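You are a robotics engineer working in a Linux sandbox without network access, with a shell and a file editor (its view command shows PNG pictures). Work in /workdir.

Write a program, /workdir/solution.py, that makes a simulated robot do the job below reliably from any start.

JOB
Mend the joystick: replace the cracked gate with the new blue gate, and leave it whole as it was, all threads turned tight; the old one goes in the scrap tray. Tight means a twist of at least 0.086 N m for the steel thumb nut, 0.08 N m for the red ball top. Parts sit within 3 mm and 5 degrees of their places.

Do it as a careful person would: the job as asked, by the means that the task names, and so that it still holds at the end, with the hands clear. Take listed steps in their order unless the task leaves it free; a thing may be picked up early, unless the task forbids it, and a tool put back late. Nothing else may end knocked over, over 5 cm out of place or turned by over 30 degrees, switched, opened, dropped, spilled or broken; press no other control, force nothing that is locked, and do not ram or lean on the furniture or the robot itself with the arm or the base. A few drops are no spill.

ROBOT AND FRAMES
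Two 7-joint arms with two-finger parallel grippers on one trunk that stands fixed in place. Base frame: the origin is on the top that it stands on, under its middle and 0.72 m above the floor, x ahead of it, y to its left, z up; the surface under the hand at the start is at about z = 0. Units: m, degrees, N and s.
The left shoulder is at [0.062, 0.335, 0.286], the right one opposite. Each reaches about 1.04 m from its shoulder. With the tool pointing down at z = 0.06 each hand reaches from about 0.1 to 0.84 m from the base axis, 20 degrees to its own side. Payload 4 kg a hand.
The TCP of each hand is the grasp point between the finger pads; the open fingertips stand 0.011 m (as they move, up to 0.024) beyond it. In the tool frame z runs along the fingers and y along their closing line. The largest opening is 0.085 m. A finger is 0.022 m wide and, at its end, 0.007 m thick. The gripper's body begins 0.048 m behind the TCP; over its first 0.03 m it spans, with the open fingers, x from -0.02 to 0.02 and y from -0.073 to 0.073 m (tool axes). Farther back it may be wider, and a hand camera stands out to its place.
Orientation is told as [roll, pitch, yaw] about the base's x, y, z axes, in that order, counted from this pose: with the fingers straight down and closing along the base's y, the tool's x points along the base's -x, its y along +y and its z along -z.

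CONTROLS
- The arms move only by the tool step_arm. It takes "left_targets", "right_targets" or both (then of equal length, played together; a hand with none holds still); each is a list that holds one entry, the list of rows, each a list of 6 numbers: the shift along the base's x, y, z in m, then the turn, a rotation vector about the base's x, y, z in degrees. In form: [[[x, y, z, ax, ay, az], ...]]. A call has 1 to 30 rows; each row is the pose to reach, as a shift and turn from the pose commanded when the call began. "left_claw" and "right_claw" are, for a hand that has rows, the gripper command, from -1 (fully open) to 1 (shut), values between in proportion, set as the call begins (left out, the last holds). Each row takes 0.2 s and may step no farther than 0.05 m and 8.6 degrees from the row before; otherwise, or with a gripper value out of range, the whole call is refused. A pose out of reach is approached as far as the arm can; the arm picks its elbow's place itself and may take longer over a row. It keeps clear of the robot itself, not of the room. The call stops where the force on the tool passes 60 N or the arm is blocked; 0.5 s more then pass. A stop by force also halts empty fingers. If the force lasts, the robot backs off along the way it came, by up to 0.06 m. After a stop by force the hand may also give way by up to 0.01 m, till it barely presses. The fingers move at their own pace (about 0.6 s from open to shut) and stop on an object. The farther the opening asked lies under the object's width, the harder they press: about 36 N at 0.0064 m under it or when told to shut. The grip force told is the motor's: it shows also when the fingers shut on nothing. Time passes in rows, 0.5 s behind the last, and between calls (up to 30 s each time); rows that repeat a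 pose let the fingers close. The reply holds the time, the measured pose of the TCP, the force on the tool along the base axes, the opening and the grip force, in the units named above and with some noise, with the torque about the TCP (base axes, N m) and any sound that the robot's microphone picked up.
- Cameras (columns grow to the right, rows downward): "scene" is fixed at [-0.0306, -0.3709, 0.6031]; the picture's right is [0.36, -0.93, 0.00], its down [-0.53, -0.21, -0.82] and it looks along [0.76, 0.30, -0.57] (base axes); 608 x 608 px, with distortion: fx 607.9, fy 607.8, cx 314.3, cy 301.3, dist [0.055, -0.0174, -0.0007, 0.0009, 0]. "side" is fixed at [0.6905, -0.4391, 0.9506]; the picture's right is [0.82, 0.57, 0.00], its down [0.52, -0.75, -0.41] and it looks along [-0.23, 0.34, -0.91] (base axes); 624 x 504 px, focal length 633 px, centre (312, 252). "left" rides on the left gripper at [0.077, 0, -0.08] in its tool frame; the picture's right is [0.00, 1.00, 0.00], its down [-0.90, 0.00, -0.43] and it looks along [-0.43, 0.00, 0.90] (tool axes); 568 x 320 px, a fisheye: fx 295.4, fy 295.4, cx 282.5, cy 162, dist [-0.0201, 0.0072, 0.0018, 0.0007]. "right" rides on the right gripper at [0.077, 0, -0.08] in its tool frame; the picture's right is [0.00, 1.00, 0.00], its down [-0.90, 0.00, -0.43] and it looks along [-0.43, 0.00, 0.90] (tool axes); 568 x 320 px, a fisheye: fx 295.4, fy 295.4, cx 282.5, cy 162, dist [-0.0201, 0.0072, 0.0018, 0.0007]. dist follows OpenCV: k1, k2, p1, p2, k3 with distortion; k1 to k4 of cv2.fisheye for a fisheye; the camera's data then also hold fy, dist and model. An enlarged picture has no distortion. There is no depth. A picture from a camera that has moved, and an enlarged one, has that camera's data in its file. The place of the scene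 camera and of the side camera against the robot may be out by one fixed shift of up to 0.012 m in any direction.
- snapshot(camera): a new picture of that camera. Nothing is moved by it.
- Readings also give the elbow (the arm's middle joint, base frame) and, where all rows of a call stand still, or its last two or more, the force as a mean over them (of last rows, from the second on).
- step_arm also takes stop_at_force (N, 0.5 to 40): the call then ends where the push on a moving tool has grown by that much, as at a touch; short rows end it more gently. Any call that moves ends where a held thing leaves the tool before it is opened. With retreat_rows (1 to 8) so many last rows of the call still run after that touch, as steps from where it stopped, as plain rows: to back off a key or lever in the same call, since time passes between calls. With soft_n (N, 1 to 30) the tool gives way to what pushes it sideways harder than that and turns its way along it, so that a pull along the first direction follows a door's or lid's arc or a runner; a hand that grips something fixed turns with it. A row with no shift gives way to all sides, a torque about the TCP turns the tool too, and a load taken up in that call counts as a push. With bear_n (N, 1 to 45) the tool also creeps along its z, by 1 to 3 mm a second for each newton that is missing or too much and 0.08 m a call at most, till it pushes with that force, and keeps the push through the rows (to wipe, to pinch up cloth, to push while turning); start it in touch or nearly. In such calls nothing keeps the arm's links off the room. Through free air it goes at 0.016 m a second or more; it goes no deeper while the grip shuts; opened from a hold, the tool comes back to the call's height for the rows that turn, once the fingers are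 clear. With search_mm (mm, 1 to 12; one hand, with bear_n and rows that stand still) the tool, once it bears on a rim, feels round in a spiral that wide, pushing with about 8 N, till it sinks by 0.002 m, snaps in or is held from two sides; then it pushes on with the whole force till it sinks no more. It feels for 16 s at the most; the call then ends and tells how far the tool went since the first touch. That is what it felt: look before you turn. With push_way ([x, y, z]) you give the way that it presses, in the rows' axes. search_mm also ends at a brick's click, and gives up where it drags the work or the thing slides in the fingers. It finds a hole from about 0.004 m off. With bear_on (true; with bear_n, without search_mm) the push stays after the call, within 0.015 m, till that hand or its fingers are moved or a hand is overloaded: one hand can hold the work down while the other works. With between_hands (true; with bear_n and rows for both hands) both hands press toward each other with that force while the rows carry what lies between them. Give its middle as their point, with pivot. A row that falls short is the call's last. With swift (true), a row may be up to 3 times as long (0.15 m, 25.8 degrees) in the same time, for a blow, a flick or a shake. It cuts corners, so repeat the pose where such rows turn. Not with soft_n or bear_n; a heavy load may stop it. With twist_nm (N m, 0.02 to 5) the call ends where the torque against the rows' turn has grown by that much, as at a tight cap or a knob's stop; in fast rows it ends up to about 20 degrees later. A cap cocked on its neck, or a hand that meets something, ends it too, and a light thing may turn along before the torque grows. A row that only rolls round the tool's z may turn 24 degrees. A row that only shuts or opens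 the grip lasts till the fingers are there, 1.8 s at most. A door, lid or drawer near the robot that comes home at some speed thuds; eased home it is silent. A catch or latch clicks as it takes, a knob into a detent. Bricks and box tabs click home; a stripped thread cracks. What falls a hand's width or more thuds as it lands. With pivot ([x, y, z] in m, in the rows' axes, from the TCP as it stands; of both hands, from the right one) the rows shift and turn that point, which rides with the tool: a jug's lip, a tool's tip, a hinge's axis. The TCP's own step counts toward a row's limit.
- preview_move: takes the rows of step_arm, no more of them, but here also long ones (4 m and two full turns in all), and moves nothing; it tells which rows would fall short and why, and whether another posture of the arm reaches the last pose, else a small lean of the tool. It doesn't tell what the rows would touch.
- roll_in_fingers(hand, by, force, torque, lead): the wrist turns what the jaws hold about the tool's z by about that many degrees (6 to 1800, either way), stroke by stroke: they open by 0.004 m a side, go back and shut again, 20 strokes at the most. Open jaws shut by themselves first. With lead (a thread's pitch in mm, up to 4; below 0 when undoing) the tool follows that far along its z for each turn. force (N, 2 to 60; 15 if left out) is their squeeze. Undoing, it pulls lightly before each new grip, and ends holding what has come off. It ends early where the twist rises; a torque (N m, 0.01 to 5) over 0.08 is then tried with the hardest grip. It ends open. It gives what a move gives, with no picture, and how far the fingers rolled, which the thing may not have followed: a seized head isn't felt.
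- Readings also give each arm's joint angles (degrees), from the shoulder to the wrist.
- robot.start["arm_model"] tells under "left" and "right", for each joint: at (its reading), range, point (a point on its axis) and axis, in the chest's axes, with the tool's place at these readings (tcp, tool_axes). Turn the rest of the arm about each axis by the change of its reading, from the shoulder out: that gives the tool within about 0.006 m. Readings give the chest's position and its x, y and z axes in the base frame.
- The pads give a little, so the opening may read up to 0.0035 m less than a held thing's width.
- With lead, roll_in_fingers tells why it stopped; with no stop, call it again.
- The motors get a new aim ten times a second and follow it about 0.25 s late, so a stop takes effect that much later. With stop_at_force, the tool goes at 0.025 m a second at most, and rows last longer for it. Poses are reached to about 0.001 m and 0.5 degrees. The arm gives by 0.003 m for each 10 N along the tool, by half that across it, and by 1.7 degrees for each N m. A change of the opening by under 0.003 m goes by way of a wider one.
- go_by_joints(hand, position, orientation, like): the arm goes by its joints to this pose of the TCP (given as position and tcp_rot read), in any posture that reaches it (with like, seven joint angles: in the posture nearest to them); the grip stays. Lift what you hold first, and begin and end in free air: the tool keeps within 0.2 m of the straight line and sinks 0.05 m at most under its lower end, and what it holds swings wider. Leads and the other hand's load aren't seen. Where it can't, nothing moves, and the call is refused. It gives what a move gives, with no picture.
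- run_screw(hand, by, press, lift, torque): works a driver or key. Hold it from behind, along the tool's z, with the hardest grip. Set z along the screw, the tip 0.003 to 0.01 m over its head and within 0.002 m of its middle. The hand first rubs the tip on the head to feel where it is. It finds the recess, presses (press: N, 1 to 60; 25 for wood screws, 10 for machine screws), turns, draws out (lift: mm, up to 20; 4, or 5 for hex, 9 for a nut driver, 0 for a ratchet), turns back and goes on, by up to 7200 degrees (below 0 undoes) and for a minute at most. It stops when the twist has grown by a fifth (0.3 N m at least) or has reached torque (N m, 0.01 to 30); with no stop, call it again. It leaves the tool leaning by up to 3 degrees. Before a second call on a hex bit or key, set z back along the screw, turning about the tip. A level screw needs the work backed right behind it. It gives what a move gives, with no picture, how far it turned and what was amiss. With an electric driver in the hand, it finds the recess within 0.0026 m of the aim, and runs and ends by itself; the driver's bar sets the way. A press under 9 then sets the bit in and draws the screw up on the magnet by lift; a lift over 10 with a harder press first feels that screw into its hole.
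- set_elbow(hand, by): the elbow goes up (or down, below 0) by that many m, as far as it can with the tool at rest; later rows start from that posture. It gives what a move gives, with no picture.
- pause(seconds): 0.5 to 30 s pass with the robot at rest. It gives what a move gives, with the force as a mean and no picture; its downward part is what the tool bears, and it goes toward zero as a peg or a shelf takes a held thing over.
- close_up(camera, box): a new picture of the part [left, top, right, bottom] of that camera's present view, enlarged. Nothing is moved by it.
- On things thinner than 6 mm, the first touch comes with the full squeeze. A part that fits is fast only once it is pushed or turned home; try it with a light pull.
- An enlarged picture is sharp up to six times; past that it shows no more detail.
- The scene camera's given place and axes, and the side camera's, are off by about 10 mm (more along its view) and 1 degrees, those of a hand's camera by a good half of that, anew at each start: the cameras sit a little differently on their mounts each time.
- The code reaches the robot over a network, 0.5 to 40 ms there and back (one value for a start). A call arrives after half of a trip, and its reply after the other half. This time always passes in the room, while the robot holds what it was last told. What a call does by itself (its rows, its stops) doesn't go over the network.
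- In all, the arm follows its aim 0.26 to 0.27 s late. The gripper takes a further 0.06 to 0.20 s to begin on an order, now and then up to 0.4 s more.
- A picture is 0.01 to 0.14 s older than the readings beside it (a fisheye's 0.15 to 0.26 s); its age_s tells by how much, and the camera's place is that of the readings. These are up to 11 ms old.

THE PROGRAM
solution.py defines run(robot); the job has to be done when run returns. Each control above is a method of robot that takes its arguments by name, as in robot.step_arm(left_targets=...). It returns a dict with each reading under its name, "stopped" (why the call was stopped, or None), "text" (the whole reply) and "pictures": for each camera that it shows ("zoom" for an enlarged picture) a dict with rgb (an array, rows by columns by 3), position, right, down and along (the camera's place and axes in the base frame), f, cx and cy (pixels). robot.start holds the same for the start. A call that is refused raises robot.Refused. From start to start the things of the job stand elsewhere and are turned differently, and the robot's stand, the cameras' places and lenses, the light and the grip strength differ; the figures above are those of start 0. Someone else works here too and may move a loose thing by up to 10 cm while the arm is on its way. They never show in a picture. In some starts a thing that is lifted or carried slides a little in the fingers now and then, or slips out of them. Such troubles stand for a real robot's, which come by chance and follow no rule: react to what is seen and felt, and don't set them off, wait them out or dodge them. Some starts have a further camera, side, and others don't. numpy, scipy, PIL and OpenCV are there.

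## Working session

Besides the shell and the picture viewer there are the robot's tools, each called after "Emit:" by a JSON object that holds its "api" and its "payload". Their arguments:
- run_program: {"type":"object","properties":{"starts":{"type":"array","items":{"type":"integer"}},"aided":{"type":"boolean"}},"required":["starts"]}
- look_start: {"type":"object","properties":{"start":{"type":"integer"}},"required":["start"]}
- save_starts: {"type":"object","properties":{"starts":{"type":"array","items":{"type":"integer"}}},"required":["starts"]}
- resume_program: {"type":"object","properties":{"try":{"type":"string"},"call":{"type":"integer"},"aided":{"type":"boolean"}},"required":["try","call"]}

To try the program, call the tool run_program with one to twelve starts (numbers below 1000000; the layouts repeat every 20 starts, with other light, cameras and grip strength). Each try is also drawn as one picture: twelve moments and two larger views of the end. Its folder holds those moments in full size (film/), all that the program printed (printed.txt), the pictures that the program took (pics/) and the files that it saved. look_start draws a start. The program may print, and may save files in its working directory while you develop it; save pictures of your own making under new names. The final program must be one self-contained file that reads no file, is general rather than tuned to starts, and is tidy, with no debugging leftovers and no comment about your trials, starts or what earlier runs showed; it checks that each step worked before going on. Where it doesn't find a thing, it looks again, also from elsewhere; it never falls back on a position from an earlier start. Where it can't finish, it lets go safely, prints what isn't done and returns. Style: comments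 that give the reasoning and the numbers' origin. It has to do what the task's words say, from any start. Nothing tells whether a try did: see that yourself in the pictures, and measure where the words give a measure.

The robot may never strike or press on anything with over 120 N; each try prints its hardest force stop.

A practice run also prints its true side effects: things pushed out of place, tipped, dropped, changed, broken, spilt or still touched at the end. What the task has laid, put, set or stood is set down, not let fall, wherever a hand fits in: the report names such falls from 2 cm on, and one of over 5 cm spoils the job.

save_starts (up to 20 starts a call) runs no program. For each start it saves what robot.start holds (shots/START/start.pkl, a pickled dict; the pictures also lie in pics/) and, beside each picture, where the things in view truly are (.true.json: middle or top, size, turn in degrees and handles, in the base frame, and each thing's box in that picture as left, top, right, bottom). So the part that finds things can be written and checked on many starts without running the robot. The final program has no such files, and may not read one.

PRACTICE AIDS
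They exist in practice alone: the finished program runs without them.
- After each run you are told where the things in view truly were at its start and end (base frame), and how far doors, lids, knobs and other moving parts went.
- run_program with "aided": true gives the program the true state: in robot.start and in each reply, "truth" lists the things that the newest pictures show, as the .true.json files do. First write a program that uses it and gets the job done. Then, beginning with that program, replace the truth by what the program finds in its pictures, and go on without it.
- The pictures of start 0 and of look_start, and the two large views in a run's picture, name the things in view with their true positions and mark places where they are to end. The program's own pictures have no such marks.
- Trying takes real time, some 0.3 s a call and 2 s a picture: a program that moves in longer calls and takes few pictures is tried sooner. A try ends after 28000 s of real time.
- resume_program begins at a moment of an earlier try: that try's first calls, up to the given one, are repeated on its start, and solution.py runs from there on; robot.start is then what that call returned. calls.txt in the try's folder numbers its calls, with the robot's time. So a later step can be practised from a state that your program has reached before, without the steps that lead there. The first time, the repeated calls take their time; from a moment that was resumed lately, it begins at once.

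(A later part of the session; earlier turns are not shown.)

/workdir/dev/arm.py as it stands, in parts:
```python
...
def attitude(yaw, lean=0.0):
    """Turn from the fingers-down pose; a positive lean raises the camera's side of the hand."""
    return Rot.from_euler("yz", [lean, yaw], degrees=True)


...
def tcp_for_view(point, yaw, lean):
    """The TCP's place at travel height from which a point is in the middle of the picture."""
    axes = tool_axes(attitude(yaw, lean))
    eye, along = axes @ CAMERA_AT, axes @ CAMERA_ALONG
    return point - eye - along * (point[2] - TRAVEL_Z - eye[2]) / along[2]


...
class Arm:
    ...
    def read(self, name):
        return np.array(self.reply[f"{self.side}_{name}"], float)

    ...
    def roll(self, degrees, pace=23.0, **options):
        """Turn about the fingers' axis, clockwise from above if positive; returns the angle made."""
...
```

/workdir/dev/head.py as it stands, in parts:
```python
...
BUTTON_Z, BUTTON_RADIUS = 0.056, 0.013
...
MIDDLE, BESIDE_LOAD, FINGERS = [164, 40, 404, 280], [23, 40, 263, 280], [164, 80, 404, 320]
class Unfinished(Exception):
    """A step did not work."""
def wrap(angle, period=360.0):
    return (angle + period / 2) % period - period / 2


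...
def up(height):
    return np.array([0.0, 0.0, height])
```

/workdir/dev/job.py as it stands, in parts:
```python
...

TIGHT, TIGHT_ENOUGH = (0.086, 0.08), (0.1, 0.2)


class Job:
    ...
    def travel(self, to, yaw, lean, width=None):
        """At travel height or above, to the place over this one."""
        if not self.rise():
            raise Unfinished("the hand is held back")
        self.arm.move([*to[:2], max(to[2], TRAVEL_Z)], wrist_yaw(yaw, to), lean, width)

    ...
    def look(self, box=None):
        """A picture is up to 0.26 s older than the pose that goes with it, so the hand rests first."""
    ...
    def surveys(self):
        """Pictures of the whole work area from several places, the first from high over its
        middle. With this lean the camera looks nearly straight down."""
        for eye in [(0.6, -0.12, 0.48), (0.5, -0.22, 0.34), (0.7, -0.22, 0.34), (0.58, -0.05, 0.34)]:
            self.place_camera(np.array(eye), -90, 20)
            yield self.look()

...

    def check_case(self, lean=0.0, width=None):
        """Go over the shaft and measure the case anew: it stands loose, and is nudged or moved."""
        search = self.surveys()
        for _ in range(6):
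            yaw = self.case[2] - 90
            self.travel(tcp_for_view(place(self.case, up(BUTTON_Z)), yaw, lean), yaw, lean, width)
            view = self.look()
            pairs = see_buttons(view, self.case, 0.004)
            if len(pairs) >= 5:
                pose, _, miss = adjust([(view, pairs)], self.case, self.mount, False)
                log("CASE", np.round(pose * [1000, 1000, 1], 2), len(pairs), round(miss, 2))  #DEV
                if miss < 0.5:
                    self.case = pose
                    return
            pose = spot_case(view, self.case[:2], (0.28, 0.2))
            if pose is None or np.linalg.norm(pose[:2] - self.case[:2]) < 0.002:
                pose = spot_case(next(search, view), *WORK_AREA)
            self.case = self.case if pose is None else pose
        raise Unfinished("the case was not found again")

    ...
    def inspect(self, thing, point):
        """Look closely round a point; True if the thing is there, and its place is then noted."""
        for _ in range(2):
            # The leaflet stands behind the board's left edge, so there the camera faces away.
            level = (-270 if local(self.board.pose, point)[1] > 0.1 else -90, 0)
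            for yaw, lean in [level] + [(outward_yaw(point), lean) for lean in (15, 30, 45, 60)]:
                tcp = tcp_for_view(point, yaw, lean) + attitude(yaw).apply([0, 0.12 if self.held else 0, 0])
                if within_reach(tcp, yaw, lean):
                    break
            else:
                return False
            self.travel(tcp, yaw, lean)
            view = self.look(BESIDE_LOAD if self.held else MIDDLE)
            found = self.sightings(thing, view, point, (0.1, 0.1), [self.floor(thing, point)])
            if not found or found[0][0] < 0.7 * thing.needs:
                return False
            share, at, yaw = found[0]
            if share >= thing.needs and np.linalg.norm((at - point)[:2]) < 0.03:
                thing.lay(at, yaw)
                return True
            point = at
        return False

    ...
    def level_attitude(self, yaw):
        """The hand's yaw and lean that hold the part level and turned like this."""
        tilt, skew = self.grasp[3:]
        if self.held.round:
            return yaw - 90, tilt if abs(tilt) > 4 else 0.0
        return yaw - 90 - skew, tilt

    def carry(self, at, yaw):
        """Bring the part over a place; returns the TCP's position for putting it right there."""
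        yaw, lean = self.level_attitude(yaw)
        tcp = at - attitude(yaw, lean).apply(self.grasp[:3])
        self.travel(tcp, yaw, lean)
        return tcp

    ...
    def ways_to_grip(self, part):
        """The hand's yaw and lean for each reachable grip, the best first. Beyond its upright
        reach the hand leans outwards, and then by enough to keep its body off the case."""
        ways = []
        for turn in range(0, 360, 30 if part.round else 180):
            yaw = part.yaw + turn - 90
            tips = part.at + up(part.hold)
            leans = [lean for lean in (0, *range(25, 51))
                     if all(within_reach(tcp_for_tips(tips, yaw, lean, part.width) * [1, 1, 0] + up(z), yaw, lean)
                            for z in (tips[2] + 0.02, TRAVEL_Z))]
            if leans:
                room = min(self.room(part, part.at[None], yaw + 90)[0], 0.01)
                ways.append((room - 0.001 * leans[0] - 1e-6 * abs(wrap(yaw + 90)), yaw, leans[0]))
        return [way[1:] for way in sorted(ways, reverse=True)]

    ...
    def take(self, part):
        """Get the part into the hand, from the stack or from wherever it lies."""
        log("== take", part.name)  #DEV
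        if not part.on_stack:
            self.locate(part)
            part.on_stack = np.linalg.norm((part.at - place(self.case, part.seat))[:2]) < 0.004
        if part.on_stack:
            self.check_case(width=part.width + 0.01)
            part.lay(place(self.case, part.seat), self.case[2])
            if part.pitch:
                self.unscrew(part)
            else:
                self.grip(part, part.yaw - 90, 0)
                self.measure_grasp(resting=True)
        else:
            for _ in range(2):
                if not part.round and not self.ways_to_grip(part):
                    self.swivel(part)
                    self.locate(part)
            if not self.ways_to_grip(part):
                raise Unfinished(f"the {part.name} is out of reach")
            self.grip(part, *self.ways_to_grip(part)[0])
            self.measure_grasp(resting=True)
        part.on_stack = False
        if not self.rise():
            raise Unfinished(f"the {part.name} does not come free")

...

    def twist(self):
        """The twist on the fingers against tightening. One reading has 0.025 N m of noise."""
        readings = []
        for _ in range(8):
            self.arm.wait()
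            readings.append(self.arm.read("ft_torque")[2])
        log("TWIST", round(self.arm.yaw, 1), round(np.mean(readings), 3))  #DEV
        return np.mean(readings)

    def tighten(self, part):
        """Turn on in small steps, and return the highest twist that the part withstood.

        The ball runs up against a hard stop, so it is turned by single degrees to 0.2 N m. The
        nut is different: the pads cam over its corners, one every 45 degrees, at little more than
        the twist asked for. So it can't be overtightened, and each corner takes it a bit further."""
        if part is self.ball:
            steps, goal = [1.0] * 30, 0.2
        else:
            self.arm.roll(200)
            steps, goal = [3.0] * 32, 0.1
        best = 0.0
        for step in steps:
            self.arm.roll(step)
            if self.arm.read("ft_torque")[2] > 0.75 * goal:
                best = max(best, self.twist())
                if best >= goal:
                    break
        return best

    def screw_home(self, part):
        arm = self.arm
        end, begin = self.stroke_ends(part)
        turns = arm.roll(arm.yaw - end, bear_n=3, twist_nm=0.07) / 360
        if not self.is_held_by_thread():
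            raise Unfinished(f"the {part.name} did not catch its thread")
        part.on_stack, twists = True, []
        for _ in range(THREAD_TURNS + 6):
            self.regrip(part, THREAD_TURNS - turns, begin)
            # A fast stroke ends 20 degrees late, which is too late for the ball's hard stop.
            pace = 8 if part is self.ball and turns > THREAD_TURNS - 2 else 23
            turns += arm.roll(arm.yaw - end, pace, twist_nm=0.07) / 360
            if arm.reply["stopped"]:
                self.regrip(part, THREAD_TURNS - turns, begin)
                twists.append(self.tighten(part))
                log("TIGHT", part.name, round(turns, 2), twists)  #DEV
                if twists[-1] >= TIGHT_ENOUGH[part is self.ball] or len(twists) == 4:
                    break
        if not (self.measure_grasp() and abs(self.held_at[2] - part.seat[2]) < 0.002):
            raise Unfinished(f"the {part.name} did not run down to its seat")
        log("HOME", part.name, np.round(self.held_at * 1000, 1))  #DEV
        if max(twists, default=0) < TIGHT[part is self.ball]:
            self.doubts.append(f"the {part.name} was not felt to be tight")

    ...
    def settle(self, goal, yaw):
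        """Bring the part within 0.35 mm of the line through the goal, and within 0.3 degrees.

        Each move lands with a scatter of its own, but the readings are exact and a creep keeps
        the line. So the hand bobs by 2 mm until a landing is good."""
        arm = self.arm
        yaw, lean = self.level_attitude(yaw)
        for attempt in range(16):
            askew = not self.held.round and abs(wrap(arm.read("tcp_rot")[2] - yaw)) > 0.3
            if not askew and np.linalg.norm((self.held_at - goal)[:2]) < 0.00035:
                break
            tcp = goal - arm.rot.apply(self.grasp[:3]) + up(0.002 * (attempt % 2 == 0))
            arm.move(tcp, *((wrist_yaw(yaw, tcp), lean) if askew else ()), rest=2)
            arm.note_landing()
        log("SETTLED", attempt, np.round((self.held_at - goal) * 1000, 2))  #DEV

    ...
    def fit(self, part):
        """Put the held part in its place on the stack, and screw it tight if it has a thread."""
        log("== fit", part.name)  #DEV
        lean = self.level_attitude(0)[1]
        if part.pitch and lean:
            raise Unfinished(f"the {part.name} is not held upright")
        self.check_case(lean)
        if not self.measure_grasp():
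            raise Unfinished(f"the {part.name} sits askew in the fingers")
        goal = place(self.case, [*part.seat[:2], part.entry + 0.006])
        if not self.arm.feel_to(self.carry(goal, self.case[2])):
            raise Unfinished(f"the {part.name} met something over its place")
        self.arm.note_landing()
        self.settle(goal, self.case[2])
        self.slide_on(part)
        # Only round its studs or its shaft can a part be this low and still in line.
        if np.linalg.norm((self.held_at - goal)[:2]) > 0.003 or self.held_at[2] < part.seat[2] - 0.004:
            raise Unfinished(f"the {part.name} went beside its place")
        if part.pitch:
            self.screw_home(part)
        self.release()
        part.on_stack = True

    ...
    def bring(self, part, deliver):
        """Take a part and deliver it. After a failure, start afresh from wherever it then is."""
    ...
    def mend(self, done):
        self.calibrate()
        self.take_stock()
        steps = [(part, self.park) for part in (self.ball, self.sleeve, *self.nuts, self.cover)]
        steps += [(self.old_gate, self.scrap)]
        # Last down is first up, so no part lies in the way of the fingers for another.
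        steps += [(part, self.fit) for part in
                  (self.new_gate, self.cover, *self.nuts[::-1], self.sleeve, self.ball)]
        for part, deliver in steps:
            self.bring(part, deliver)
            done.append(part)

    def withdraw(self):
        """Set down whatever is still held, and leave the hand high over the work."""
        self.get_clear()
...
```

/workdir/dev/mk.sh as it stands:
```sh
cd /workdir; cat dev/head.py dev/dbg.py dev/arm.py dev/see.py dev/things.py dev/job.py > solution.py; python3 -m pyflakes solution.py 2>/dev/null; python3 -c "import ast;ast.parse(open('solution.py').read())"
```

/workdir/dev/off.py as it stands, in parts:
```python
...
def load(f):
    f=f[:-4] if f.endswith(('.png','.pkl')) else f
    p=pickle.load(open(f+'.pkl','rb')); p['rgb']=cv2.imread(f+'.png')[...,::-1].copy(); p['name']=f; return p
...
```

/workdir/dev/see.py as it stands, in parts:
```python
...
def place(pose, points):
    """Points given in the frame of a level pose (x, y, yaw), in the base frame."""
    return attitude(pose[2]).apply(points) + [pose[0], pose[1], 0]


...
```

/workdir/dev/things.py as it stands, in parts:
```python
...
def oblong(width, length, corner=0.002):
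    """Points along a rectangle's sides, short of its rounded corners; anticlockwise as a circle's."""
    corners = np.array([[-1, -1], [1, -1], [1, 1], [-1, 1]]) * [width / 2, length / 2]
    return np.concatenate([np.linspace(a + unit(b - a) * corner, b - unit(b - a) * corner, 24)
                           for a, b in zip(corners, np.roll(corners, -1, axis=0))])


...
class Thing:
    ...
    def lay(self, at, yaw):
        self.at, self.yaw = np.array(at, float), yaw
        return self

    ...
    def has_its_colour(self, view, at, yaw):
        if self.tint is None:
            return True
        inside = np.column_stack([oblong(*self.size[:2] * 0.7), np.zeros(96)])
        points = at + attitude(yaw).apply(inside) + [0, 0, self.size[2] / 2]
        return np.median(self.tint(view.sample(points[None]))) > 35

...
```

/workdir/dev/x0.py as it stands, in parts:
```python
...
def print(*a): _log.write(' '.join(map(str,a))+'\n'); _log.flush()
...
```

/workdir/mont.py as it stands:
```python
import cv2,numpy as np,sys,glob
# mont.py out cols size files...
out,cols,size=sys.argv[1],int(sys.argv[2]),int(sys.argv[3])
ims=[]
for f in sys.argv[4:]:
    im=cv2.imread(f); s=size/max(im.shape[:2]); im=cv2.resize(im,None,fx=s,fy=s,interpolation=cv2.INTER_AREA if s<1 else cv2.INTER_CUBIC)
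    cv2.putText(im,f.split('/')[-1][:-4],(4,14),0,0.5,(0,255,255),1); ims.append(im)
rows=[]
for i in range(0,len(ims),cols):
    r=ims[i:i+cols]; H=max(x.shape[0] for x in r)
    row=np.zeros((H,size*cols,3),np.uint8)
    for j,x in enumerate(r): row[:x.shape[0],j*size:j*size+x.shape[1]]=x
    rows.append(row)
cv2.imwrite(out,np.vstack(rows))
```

```bash
cd /workdir; f(){ sed -E 's/-> \[([^]]*)\]/[\1]/' | cut -c1-330; }; grep -n -B16 -A22 "!! TROUBLE" runs/014_start102/log.txt | f; echo; echo ======; grep -n -m1 -B14 -A22 "!! TROUBLE" runs/014_start114/log.txt | f; grep -h -o -i -E "(sound|heard|microphone)[^|]*" runs/014*/log.txt | sort | uniq -c; for s in runs/01[34]*; do echo $s $(grep -o "g=[0-9.]*" $s/log.txt | cut -c3- | sort -n | tail -20 | head -1); done
```

```text
191-        true steel thumb nut1 [0.608, -0.231, 0.063] 134.0 0
192-        true scrap tray1 [0.472, -0.164, 0.02] 1.0 0
193-  t=299.5 7x[0.0, 0.0, 6.0]  {'stop_at_force': 4} [608.3, -231.4, 84.3] [0.0, -0.2, -9.3] F=[0.3, -1.0, 0.2] Tz=-0.02 o=19.1 g=35.3 j7=124.0 stopped in row 5 FORCE
194-  t=300.9 3x[0.1, 0.3, -0.1] w29.0  [608.6, -230.1, 84.3] [0.0, -0.2, -9.4] F=[0.23, 0.08, -0.12] Tz=0.0 o=29.3 g=0.0 j7=123.9 
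195-  t=306.7 14x[0.0, 0.0, 0.0]/320   [607.9, -231.7, 84.3] [-0.1, -0.1, 30.3] F=[-0.5, 0.6, -0.2] Tz=-0.01 o=29.3 g=0.1 j7=-118.5 
196-  t=308.6 1x[0.0, 0.0, 0.0] w0.0  [607.8, -231.6, 84.4] [-0.1, 0.0, 30.3] F=[-0.07, -0.19, -0.15] Tz=0.0 o=18.9 g=34.9 j7=-118.6 
197-        true steel thumb nut1 [0.608, -0.231, 0.063] 136.0 0
198-  t=313.6 14x[0.0, 0.0, 0.0]/320   [608.0, -230.7, 85.1] [0.1, 0.0, -9.4] F=[-0.8, -1.5, 0.7] Tz=0.0 o=18.9 g=35.2 j7=121.3 
199-        true steel thumb nut1 [0.609, -0.231, 0.064] 97.0 0
200-  t=315.6 7x[0.0, 0.0, 6.0]  {'stop_at_force': 4} [607.3, -230.6, 89.7] [0.1, -0.1, -9.6] F=[1.0, 0.6, -0.4] Tz=0.02 o=18.9 g=35.0 j7=121.1 
201-        true steel thumb nut1 [0.608, -0.231, 0.068] 97.0 0
202-  t=316.8 3x[0.0, 0.0, 12.0]  {'stop_at_force': 6} [607.9, -230.4, 102.7] [0.1, -0.1, -9.6] F=[-0.1, -0.2, -0.5] Tz=0.0 o=18.9 g=34.7 j7=121.8 
203-        true steel thumb nut1 [0.608, -0.23, 0.081] 97.0 0
204-UNSCREWED 6.22
205-  t=318.3 5x[0.0, 0.0, 20.0]  {'stop_at_force': 6} [607.7, -230.3, 122.7] [0.1, 0.0, -9.6] F=[0.1, -0.2, -0.4] Tz=-0.05 o=0.0 g=26.4 j7=122.8 
206-        true steel thumb nut1 [0.608, -0.231, 0.064] 101.0 0
207:!! TROUBLE first thumb nut it slipped out of the fingers
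208-  t=319.2 1x[0.0, 0.0, 0.0] w9.0  [607.9, -230.5, 122.8] [0.1, -0.1, -9.6] F=[0.05, 0.27, -0.05] Tz=0.02 o=9.9 g=0.0 j7=122.9 
209-  t=320.8 5x[0.0, 0.0, 20.0]  {'stop_at_force': 6} [608.2, -230.5, 142.0] [0.1, -0.1, -9.6] F=[0.6, -0.1, 0.2] Tz=0.0 o=9.9 g=0.0 j7=123.8 
210-  t=321.6 1x[0.0, 0.0, 12.7]   [608.0, -230.7, 155.9] [0.1, -0.1, -9.6] F=[0.3, 0.1, 0.3] Tz=-0.02 o=9.9 g=0.0 j7=124.5 
211-== take first thumb nut
212-  t=324.3 11x[-0.9, -10.9, 0.0]/80   [606.7, -241.0, 156.0] [-0.1, -0.3, -90.0] F=[0.5, 0.0, 0.6] Tz=-0.02 o=9.9 g=0.1 j7=52.3 
213-  pic p013_inspect_
214-SEARCH first thumb nut [(1.0, [608.5, -231.5, 57.8], np.float64(-0.0)), (0.57, [593.0, -275.1, 50.0], np.float64(-0.0)), (0.33, [610.0, -187.3, 53.0], np.float64(0.1))]
215-  t=326.6 2x[2.8, 58.3, -0.3]/2 w30.0  [610.1, -183.0, 156.2] [-0.2, -0.3, -91.8] F=[0.0, -0.3, 0.0] Tz=0.02 o=30.0 g=0.2 j7=46.1 
216-  pic p014_check_case_
217-CASE [ 609.67 -191.62   -1.8 ] 6 0.16
218-  t=328.7 2x[-1.5, -48.6, -0.5]/0   [608.5, -231.6, 155.6] [-0.1, 0.0, -91.7] F=[0.3, -0.4, 0.3] Tz=0.04 o=30.0 g=0.0 j7=50.1 
219-  t=332.9 11x[0.0, 0.0, 0.0]/238   [608.6, -232.0, 154.5] [0.0, 0.1, 30.2] F=[0.5, 0.8, 0.0] Tz=0.01 o=30.0 g=0.0 j7=-124.7 
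220-  t=333.6 1x[0.0, 0.0, 0.0]/0 w30.0  [608.5, -232.0, 154.6] [0.1, 0.1, 30.3] F=[0.12, -0.01, -0.18] Tz=0.01 o=30.0 g=0.1 j7=-124.6 
221-  t=337.4 16x[0.0, 0.0, -75.1]  {'stop_at_force': 4} [608.0, -232.0, 79.0] [0.1, 0.1, 30.3] F=[-0.4, 0.2, 1.5] Tz=-0.01 o=30.0 g=0.0 j7=-121.6 
222-  t=338.5 1x[0.0, 0.0, 0.0] w0.0  [607.9, -231.6, 79.6] [0.2, 0.1, 30.3] F=[-0.88, 0.19, 0.56] Tz=0.01 o=19.1 g=34.9 j7=-121.6 
223-  t=343.6 14x[0.0, 0.0, 0.0]/320   [608.5, -231.3, 79.9] [0.0, -0.3, -9.7] F=[-1.2, 0.2, 2.2] Tz=0.0 o=19.1 g=34.9 j7=120.2 
224-        true steel thumb nut1 [0.608, -0.231, 0.064] 102.0 0
225-  t=345.1 7x[0.0, 0.0, 6.0]  {'stop_at_force': 4} [608.6, -231.3, 79.9] [-0.1, -0.2, -9.8] F=[1.1, -0.5, 0.0] Tz=0.03 o=19.1 g=34.5 j7=120.2 stopped in row 5 FORCE
226-  t=346.4 3x[0.1, 0.1, 0.7] w29.0  [608.7, -231.2, 81.0] [-0.1, -0.2, -9.8] F=[-0.05, -0.3, 0.09] Tz=0.0 o=29.2 g=0.1 j7=120.2 
227-  t=351.6 14x[0.0, 0.0, 0.0]/320   [608.0, -232.2, 81.2] [-0.2, -0.1, 30.3] F=[0.1, -0.6, -0.1] Tz=-0.01 o=29.2 g=0.1 j7=-124.9 
228-  t=352.7 1x[0.0, 0.0, 0.0] w0.0  [607.7, -231.6, 80.8] [-0.1, -0.1, 30.5] F=[-0.15, -0.35, -0.04] Tz=-0.01 o=18.7 g=34.9 j7=-124.8 
229-  t=357.8 14x[0.0, 0.0, 0.0]/320   [608.2, -231.4, 81.2] [0.0, -0.2, -9.3] F=[-1.8, 0.2, 1.4] Tz=-0.04 o=19.2 g=34.4 j7=119.4 

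======
311-  t=472.3 1x[0.4, -8.6, -0.2]/0 w68.0  [599.2, -213.2, 155.1] [-0.1, 0.0, -89.5] F=[-0.1, 0.4, -0.4] Tz=-0.02 o=68.3 g=0.1 j7=55.5 
312-  t=476.5 18x[0.0, 0.0, -87.5]  {'stop_at_force': 4} [599.1, -213.5, 66.9] [-0.1, 0.0, -89.5] F=[-0.5, 1.2, -0.1] Tz=0.04 o=68.3 g=0.0 j7=51.7 
313-  t=478.1 1x[0.0, 0.0, 0.0] w0.0  [599.1, -213.6, 67.1] [-0.1, 0.0, -89.5] F=[-0.1, -0.08, -0.03] Tz=0.0 o=58.0 g=43.7 j7=51.7 
314-        true clear gate cover1 [0.599, -0.213, 0.05] 1.0 0
315-        true cracked gate1 [0.599, -0.213, 0.042] 1.0 0
316-  pic p015_measure_grasp_gate
317-GRASP gate cover True [ -0.68   0.   -20.1    0.     0.  ] [-0.1  -0.08  0.02  0.24  0.13] 0.92
318-  t=482.1 11x[0.0, 0.0, 54.8]  {'stop_at_force': 6} [599.5, -213.4, 122.2] [-0.1, 0.0, -89.5] F=[0.0, -0.3, 0.1] Tz=0.01 o=58.0 g=43.4 j7=54.1 
319-        true clear gate cover1 [0.599, -0.212, 0.105] 1.0 0
320-  t=482.9 1x[0.0, 0.0, 33.0]   [598.9, -214.0, 155.2] [-0.1, 0.0, -89.6] F=[0.2, -0.3, -0.7] Tz=-0.01 o=58.0 g=42.9 j7=55.5 
321-        true clear gate cover1 [0.599, -0.213, 0.138] 1.0 0
322-SPOT gate cover 21.8 [-0.18 -0.03] 0.0
323-  t=485.5 4x[-142.4, -10.2, 0.0]/3   [510.7, -219.5, 155.3] [0.6, -0.1, -87.4] F=[0.0, -0.4, 1.1] Tz=0.02 o=0.0 g=31.8 j7=51.2 heard: thud | stopped in row 4 (right hand): the held thing left the tool; the commanded pose is now the measured one
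324-        true clear gate cover1 [0.497, -0.218, 0.01] 2.0 0
325:!! TROUBLE gate cover it slipped out of the fingers
326-  t=486.4 1x[0.0, 0.0, 0.0] w9.0  [510.6, -219.6, 154.6] [0.3, 0.1, -87.4] F=[-0.04, 0.11, 0.15] Tz=0.01 o=10.0 g=0.0 j7=51.4 
327-== take gate cover
328-  t=487.1 1x[0.1, -28.7, -0.3]/3   [511.1, -248.0, 154.7] [-0.2, 0.3, -90.0] F=[0.0, 0.7, -0.2] Tz=-0.01 o=10.0 g=0.0 j7=53.0 
329-  pic p016_inspect_
330-SEARCH gate cover [(0.65, [497.5, -218.5, 7.0], np.float64(2.0)), (0.3, [541.3, -218.8, 48.8], np.float64(-1.9)), (0.21, [501.3, -263.3, 10.7], np.float64(6.0))]
331-  t=490.6 1x[-13.6, 29.6, 0.1]/2 w68.0  [496.8, -218.9, 154.3] [-0.2, 0.1, -88.2] F=[-0.2, 1.0, 0.8] Tz=0.03 o=67.8 g=0.0 j7=50.4 
332-  t=495.1 26x[0.0, 0.0, -127.5]  {'stop_at_force': 4} [497.5, -218.4, 67.8] [-0.1, 0.1, -88.2] F=[-0.5, 0.3, -0.3] Tz=0.0 o=67.8 g=0.3 j7=44.0 stopped in row 20 FORCE
333-!! TROUBLE gate cover the fingers met something over the gate cover
334-  t=496.0 1x[0.0, 0.0, 0.0] w76.8  [497.4, -218.4, 67.7] [-0.1, 0.1, -88.2] F=[-0.04, -0.08, 0.12] Tz=0.02 o=77.0 g=0.0 j7=44.0 
335-  t=497.6 5x[0.0, 0.0, 20.0]  {'stop_at_force': 6} [497.6, -218.5, 88.1] [-0.1, 0.1, -88.2] F=[0.3, -0.6, 0.9] Tz=0.0 o=77.0 g=0.0 j7=45.5 
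336-  t=498.5 2x[0.0, 0.0, 67.2]   [497.7, -218.7, 155.8] [0.0, 0.1, -88.2] F=[1.0, 0.4, 0.2] Tz=0.0 o=77.0 g=0.1 j7=50.3 
337-== take gate cover
338-  t=499.2 1x[0.0, 31.6, 0.0]/2   [497.1, -188.0, 154.3] [-0.5, -0.2, -90.2] F=[0.1, -0.4, -0.5] Tz=-0.01 o=77.0 g=0.0 j7=45.4 
339-  pic p017_inspect_
340-SEARCH gate cover [(0.92, [497.4, -218.4, 7.0], np.float64(1.9)), (0.23, [476.8, -133.1, 14.4], np.float64(84.6)), (0.21, [496.4, -171.3, 11.4], np.float64(0.5))]
341-  t=502.8 1x[0.3, -30.6, 0.3]/2 w68.0  [497.5, -218.8, 154.8] [-0.4, 0.1, -88.2] F=[-0.1, -0.6, 0.2] Tz=0.02 o=68.0 g=0.0 j7=50.6 
342-  t=507.2 26x[0.0, 0.0, -127.4]  {'stop_at_force': 4} [497.9, -217.6, 68.0] [-0.3, 0.0, -88.2] F=[0.1, -1.1, 0.5] Tz=-0.03 o=68.0 g=0.4 j7=44.4 stopped in row 20 FORCE
343-!! TROUBLE gate cover the fingers met something over the gate cover
344-  t=508.1 1x[0.0, 0.0, 0.0] w77.0  [497.8, -217.6, 68.0] [-0.3, 0.0, -88.2] F=[-0.29, 0.13, 0.07] Tz=0.0 o=77.3 g=0.0 j7=44.4 
345-  t=509.7 5x[0.0, 0.0, 20.0]  {'stop_at_force': 6} [497.7, -217.3, 88.0] [-0.3, 0.1, -88.3] F=[0.6, 0.0, -0.2] Tz=0.01 o=77.3 g=0.2 j7=45.7 
346-  t=510.6 2x[0.0, 0.0, 67.0]   [497.8, -216.9, 154.4] [-0.2, 0.1, -88.2] F=[0.0, 0.0, 0.6] Tz=0.0 o=77.3 g=0.0 j7=50.3 
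347-== take gate cover
      1 heard: thud 
runs/013_start62 34.3
runs/013_start66 31.2
runs/013_start72 29.2
runs/013_start77 29.2
runs/014_start100 32.2
runs/014_start102 35.2
runs/014_start109 24.2
runs/014_start114 43.9
```

```bash
cd /workdir; nproc; ls -l --time-style=full-iso runs/014_start1*/{log.txt,p001_surveys_.png,film.png} | cut -c25-; head -5 runs/014_start102/calls.txt; tail -3 runs/014_start102/calls.txt; cat runs/014_start102/printed.txt; python3 - <<'E'
import pickle
p=pickle.load(open('runs/014_start114/p017_inspect_.pkl','rb'))
for t in p['truth']: print(t)
E
```

```text
2
 1347050 1970-01-01 00:00:00.000000000 +0000 runs/014_start100/film.png
   94671 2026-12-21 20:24:30.105613553 +0000 runs/014_start100/log.txt
  258660 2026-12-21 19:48:25.240763448 +0000 runs/014_start100/p001_surveys_.png
 1175989 1970-01-01 00:00:00.000000000 +0000 runs/014_start102/film.png
   89416 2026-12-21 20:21:10.438861677 +0000 runs/014_start102/log.txt
  264197 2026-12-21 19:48:23.628763392 +0000 runs/014_start102/p001_surveys_.png
 1278283 1970-01-01 00:00:00.000000000 +0000 runs/014_start109/film.png
  101201 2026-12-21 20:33:20.458911873 +0000 runs/014_start109/log.txt
  245308 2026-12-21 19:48:25.428763454 +0000 runs/014_start109/p001_surveys_.png
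 1332772 1970-01-01 00:00:00.000000000 +0000 runs/014_start114/film.png
   36850 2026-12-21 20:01:43.211549530 +0000 runs/014_start114/log.txt
  259021 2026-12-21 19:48:20.980763301 +0000 runs/014_start114/p001_surveys_.png
1 1.2 s step_arm
2 4.2 s step_arm
3 9.6 s go_by_joints
4 10.4 s step_arm
5 11.4 s pause
735 1378.5 s step_arm
736 1379.5 s pause
737 1379.5 s snapshot
trouble 318 first thumb nut it slipped out of the fingers
12 []
{'name': 'joystick case', 'centre': [0.667, -0.212, 0.05], 'size': [0.27, 0.16, 0.085], 'yaw': 0.0, 'tilt': 0, 'foot_top_z': [0.007, 0.092]}
{'name': 'blue gate', 'centre': [0.845, -0.107, 0.02], 'size': [0.054, 0.1, 0.01], 'yaw': 4.0, 'tilt': 0, 'foot_top_z': [0.015, 0.025]}
{'name': 'clear gate cover', 'centre': [0.497, -0.218, 0.01], 'size': [0.058, 0.106, 0.006], 'yaw': 2.0, 'tilt': 0, 'foot_top_z': [0.007, 0.013]}
{'name': 'white dust sleeve', 'centre': [0.4, -0.131, 0.021], 'size': [0.032, 0.032, 0.028], 'yaw': 3.0, 'tilt': 0, 'foot_top_z': [0.007, 0.035]}
{'name': 'steel thumb nut', 'centre': [0.558, -0.091, 0.013], 'size': [0.02, 0.019, 0.012], 'yaw': -160.0, 'tilt': 0, 'foot_top_z': [0.007, 0.019]}
{'name': 'steel thumb nut', 'centre': [0.407, -0.075, 0.013], 'size': [0.02, 0.019, 0.012], 'yaw': -158.0, 'tilt': 0, 'foot_top_z': [0.007, 0.019]}
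{'name': 'red ball top', 'centre': [0.47, -0.127, 0.023], 'size': [0.035, 0.035, 0.032], 'yaw': -8.0, 'tilt': 0, 'foot_top_z': [0.007, 0.039]}
{'name': 'cracked gate', 'centre': [0.599, -0.213, 0.042], 'size': [0.054, 0.1, 0.01], 'yaw': 1.0, 'tilt': 0, 'foot_top_z': [0.037, 0.047]}
{'name': 'scrap', 'top': [0.664, -0.009, 0.01], 'size': [0.092, 0.132], 'yaw': 118.0}
{'name': 'joystick repair board', 'centre': [0.634, -0.181, 0.008], 'size': [0.6, 0.3, 0.015], 'yaw': 4.0, 'tilt': 0, 'foot_top_z': [0.0, 0.015]}
{'name': 'scrap tray', 'centre': [0.664, -0.008, 0.018], 'size': [0.1, 0.14, 0.025], 'yaw': 118.0, 'tilt': 4, 'foot_top_z': [0.0, 0.036]}
{'name': 'orange t-shirt', 'centre': [0.181, 0.008, 0.028], 'corners': [[0.304, 0.022, 0.016], [0.225, 0.115, 0.019], [0.077, 0.007, 0.023], [0.152, -0.109, 0.012]], 'top_z': 0.094}
{'name': 'leaflet', 'centre': [0.669, 0.181, 0.133], 'size': [0.42, 0.193, 0.265], 'yaw': 0.0, 'tilt': 0, 'foot_top_z': [0.0, 0.265]}
```

```bash
cd /workdir; ls runs/014_start114 | tail -12; ls runs/014_start114/film; python3 mont.py /tmp/a.png 2 640 runs/014_start114/p016_inspect_.png runs/014_start114/p017_inspect_.png runs/014_start114/film/$(ls runs/014_start114/film | tail -1) runs/014_start114/p015_measure_grasp_gate.png
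```

```text
p016_inspect_.png
p017_inspect_.pkl
p017_inspect_.png
p018_inspect_.pkl
p018_inspect_.png
p019_inspect_.pkl
p019_inspect_.png
p020_surveys_.pkl
p020_surveys_.png
pics
printed.txt
solution.py
00_0s.png
01_29s.png
02_60s.png
03_93s.png
04_122s.png
05_152s.png
06_181s.png
07_229s.png
08_287s.png
09_362s.png
10_450s.png
11_539s.png
```

View /tmp/a.png

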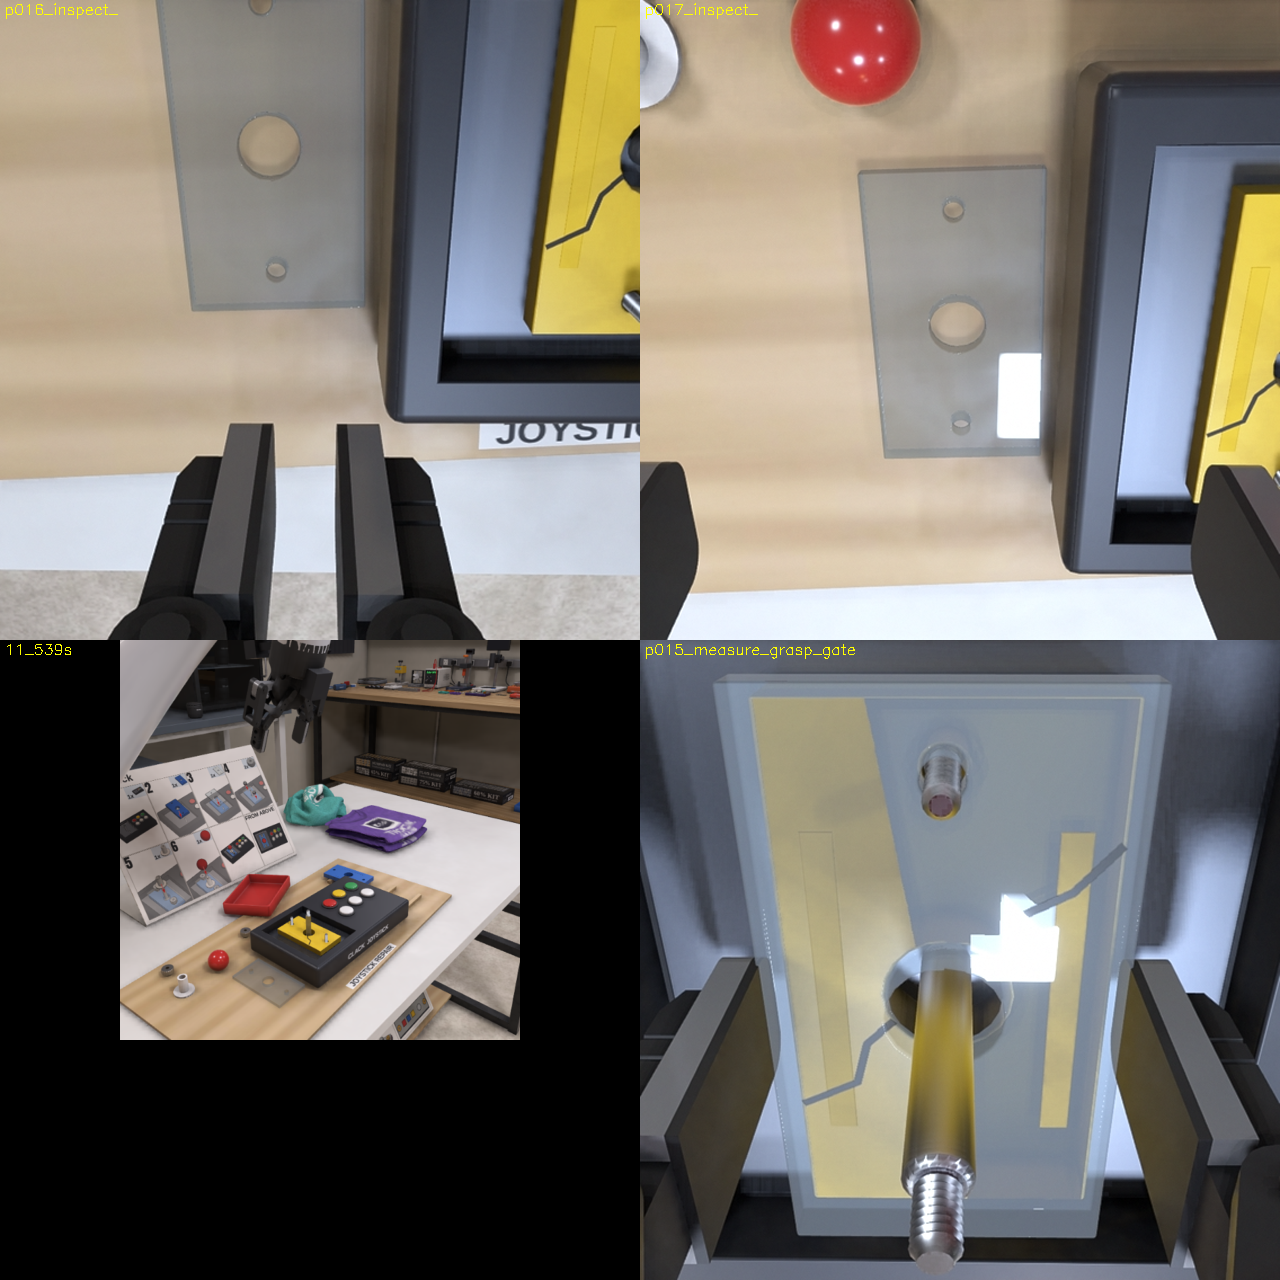

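```bash
cd /workdir; grep -c "'bear_n': 3, 'push_way'" runs/014_start1*/log.txt; grep -h -E "^ +t=[0-9.]+ 30x\[0.0, 0.0, 0.0\]" runs/014_start1*/log.txt | cut -c1-150 | head -20; L=runs/014_start100/log.txt; grep -n -B20 "SETTLED 15" $L | grep -v true | cut -c1-150; grep -h "^CASE" $L
```

```text
runs/014_start100/log.txt:7
runs/014_start102/log.txt:7
runs/014_start109/log.txt:7
runs/014_start114/log.txt:0
  t=699.3 30x[0.0, 0.0, 0.0]  {'bear_n': 3, 'push_way': [0, 0, -1]} -> [595.9, -161.9, 62.5] [-0.1, 30.5, -88.6] F=[0.05, -0.02, -0.27] Tz=0.03 o=54.0
  t=1315.0 30x[0.0, 0.0, 0.0]  {'bear_n': 3, 'push_way': [0, 0, -1]} -> [595.8, -160.7, 97.5] [-0.2, 0.0, -88.4] F=[0.03, 0.06, -0.08] Tz=-0.01 o=15.0
  t=676.5 30x[0.0, 0.0, 0.0]  {'bear_n': 3, 'push_way': [0, 0, -1]} -> [609.3, -196.6, 63.3] [0.3, 41.5, -91.1] F=[-0.06, -0.03, -0.01] Tz=0.04 o=54.1
  t=1177.9 30x[0.0, 0.0, 0.0]  {'bear_n': 3, 'push_way': [0, 0, -1]} -> [609.8, -192.5, 99.6] [-0.1, -0.2, -92.0] F=[0.02, 0.0, 0.21] Tz=-0.03 o=15.3 
  t=686.1 30x[0.0, 0.0, 0.0]  {'bear_n': 3, 'push_way': [0, 0, -1]} -> [583.9, -168.4, 65.2] [-0.3, 27.9, -90.7] F=[0.01, 0.01, -0.21] Tz=0.03 o=54.0 
  t=1566.0 30x[0.0, 0.0, 0.0]  {'bear_n': 3, 'push_way': [0, 0, -1]} -> [585.1, -169.1, 96.7] [0.0, 0.1, -90.1] F=[-0.03, -0.05, -0.1] Tz=0.05 o=15.8 
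541-  t=739.5 3x[0.0, -0.0, 1.9]/0   -> [594.8, -158.6, 94.0] [0.1, 0.1, -89.3] F=[-0.25, 0.02, -0.13] Tz=0.01 o=58.0 g=31.4 j7=59.2 
543-  t=740.7 3x[0.0, -0.0, -2.1]/0   -> [594.6, -158.7, 91.6] [0.1, 0.1, -89.3] F=[0.04, -0.24, -0.66] Tz=0.0 o=58.0 g=31.7 j7=59.1 
545-  t=741.8 3x[0.1, -0.0, 2.0]/0   -> [595.0, -158.7, 93.7] [0.1, 0.1, -89.3] F=[0.05, -0.49, -0.23] Tz=0.01 o=58.0 g=31.9 j7=59.2 
547-  t=742.9 3x[0.0, -0.0, -2.1]/0   -> [594.8, -158.3, 91.1] [0.0, 0.1, -89.3] F=[-0.17, -0.03, -0.54] Tz=0.0 o=58.0 g=31.6 j7=59.1 
549-  t=744.1 3x[0.1, -0.0, 2.0]/0   -> [594.9, -158.8, 93.2] [0.1, 0.1, -89.3] F=[0.05, -0.36, -0.1] Tz=0.03 o=58.0 g=32.3 j7=59.2 
551-  t=745.2 3x[-0.0, -0.0, -2.0]/0   -> [595.0, -158.3, 91.5] [0.1, 0.1, -89.3] F=[0.01, -0.25, -0.31] Tz=0.02 o=58.0 g=32.2 j7=59.2 
553-  t=746.3 3x[0.0, -0.0, 2.0]/0   -> [594.5, -159.3, 93.3] [0.1, 0.1, -89.3] F=[0.13, -0.03, -0.5] Tz=0.0 o=58.0 g=31.6 j7=59.2 
555-  t=747.4 3x[0.1, 0.0, -2.0]/0   -> [595.0, -158.9, 92.0] [0.1, 0.1, -89.3] F=[-0.14, 0.42, -0.2] Tz=0.0 o=58.0 g=32.6 j7=59.2 
557-  t=748.6 3x[0.0, 0.0, 1.9]/0   -> [595.7, -159.4, 93.7] [0.1, 0.1, -89.3] F=[-0.41, 0.05, -0.56] Tz=0.02 o=58.0 g=31.0 j7=59.3 
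559-  t=749.7 3x[-0.0, 0.0, -2.1]/0   -> [595.1, -158.9, 91.3] [0.1, 0.1, -89.3] F=[0.24, 0.13, -0.81] Tz=0.01 o=58.0 g=31.9 j7=59.2 
561:SETTLED 15 [-0.15 -0.07  0.26]
CASE [ 595.04 -159.69    1.29] 6 0.18
CASE [ 595.24 -159.78    1.26] 6 0.16
CASE [ 595.38 -159.9     1.28] 6 0.16
CASE [ 595.41 -159.97    1.31] 6 0.16
CASE [ 595.71 -160.11    1.28] 6 0.15
CASE [ 595.81 -159.94    1.3 ] 6 0.15
CASE [ 595.64 -159.53    1.19] 6 0.11
CASE [ 595.79 -160.17    1.31] 6 0.09
CASE [ 595.66 -159.98    1.28] 6 0.13
CASE [ 595.76 -160.19    1.3 ] 6 0.14
CASE [ 596.17 -159.68    1.16] 6 0.15
CASE [ 596.22 -159.48    1.15] 6 0.13
```

```bash
cd /workdir; python3 - <<'E'
s=open('dev/things.py').read()
old=s[s.index("        inside = np.column_stack([oblong(*self.size[:2] * 0.7)"):s.index("        return np.median(self.tint(view.sample")]
s=s.replace(old,"""        points = at + attitude(yaw).apply(np.insert(0.85 * self.edges[0][0], 2, self.size[2] / 2, axis=1))
""")
open('dev/things.py','w').write(s)

s=open('dev/job.py').read()
s=s.replace("""TIGHT, TIGHT_ENOUGH = (0.086, 0.08), (0.1, 0.2)
""","""# One reading of the twist has 0.025 N m of noise, so the mean of the three highest is used. From
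# 0.15 on, that is beyond what noise adds to the 0.086 asked for; the goal leaves more to spare.
TWIST_PROOF, TWIST_GOAL = 0.15, 0.22
""")
s=s.replace("""                thing.lay(at, yaw)
                return True
""","""                # Pictures don't tell a plate's ends apart, or how a round part is turned.
                thing.lay(at, thing.yaw + (0 if thing.round else wrap(yaw - thing.yaw, 180)))
                return True
""")
s=s.replace("""                ways.append((room - 0.001 * leans[0] - 1e-6 * abs(wrap(yaw + 90)), yaw, leans[0]))""",
"""                ways.append((room - 0.001 * leans[0] - 1e-5 * abs(wrap(turn)), yaw, leans[0]))""")
a=s.index("    def twist(self):"); b=s.index("    def screw_home(self, part):")
s=s[:a]+'''    def tighten(self, part):
        """Turn on in small steps, and return the twist that the part withstood. It is read right
        after each step, while the hand still turns; at rest it ebbs away.

        The ball runs up against a hard stop, so it goes by single degrees. The nut's twist grows
        over some 35 degrees, and a weak grip cams over its corners, one every 45 degrees."""
        step, count = (1.0, 30) if part is self.ball else (3.0, 45)
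        twists = []
        for _ in range(count):
            self.arm.roll(step)
            twists.append(self.arm.read("ft_torque")[2])
            twist = np.mean(sorted(twists)[-3:])
            if twist >= TWIST_GOAL or twists[-1] >= 1.5 * TWIST_GOAL:
                break
        return twist

'''+s[b:]
s=s.replace("""                if twists[-1] >= TIGHT_ENOUGH[part is self.ball] or len(twists) == 4:""","""                if twists[-1] >= TWIST_PROOF or len(twists) == 4:""")
s=s.replace("""        if max(twists, default=0) < TIGHT[part is self.ball]:""","""        if max(twists, default=0) < TWIST_PROOF:""")
s=s.replace("""            askew = not self.held.round and abs(wrap(arm.read("tcp_rot")[2] - yaw)) > 0.3
            if not askew and np.linalg.norm((self.held_at - goal)[:2]) < 0.00035:
                break
""","""            askew = not self.held.round and abs(wrap(arm.read("tcp_rot")[2] - yaw)) > 0.4
            if askew:
                arm.aim_rot = arm.rot
            elif np.linalg.norm((self.held_at - goal)[:2]) < 0.00035:
                break
""").replace("and within 0.3 degrees","and within 0.4 degrees")
s=s.replace('''    def check_case(self, lean=0.0, width=None):
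        """Go over the shaft and measure the case anew: it stands loose, and is nudged or moved."""
        search = self.surveys()
        for _ in range(6):
            yaw = self.case[2] - 90
            self.travel(tcp_for_view(place(self.case, up(BUTTON_Z)), yaw, lean), yaw, lean, width)
            view = self.look()
''','''    def check_case(self, part):
        """Go over a part's seat and measure the case anew: it stands loose, and may have moved."""
        search = self.surveys()
        for _ in range(6):
            seat = place(self.case, part.seat)
            if self.held:
                self.carry(seat, self.case[2])
            else:
                self.travel(seat, self.case[2] - 90, 0, part.width + 0.01)
            view = self.look()
''')
s=s.replace("self.check_case(width=part.width + 0.01)","self.check_case(part)")
s=s.replace("""        lean = self.level_attitude(0)[1]
        if part.pitch and lean:
            raise Unfinished(f"the {part.name} is not held upright")
        self.check_case(lean)
""","""        if part.pitch and self.level_attitude(0)[1]:
            raise Unfinished(f"the {part.name} is not held upright")
        self.check_case(part)
""")
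s=s.replace("""            self.bring(part, deliver)
            done.append(part)
""","""            self.bring(part, deliver)
            done.append(part)
        self.check_case(self.ball)  #DEV
        self.look(MIDDLE)  #DEV
""")
open('dev/job.py','w').write(s)
E
sh dev/mk.sh
```

```text
(no output)
```

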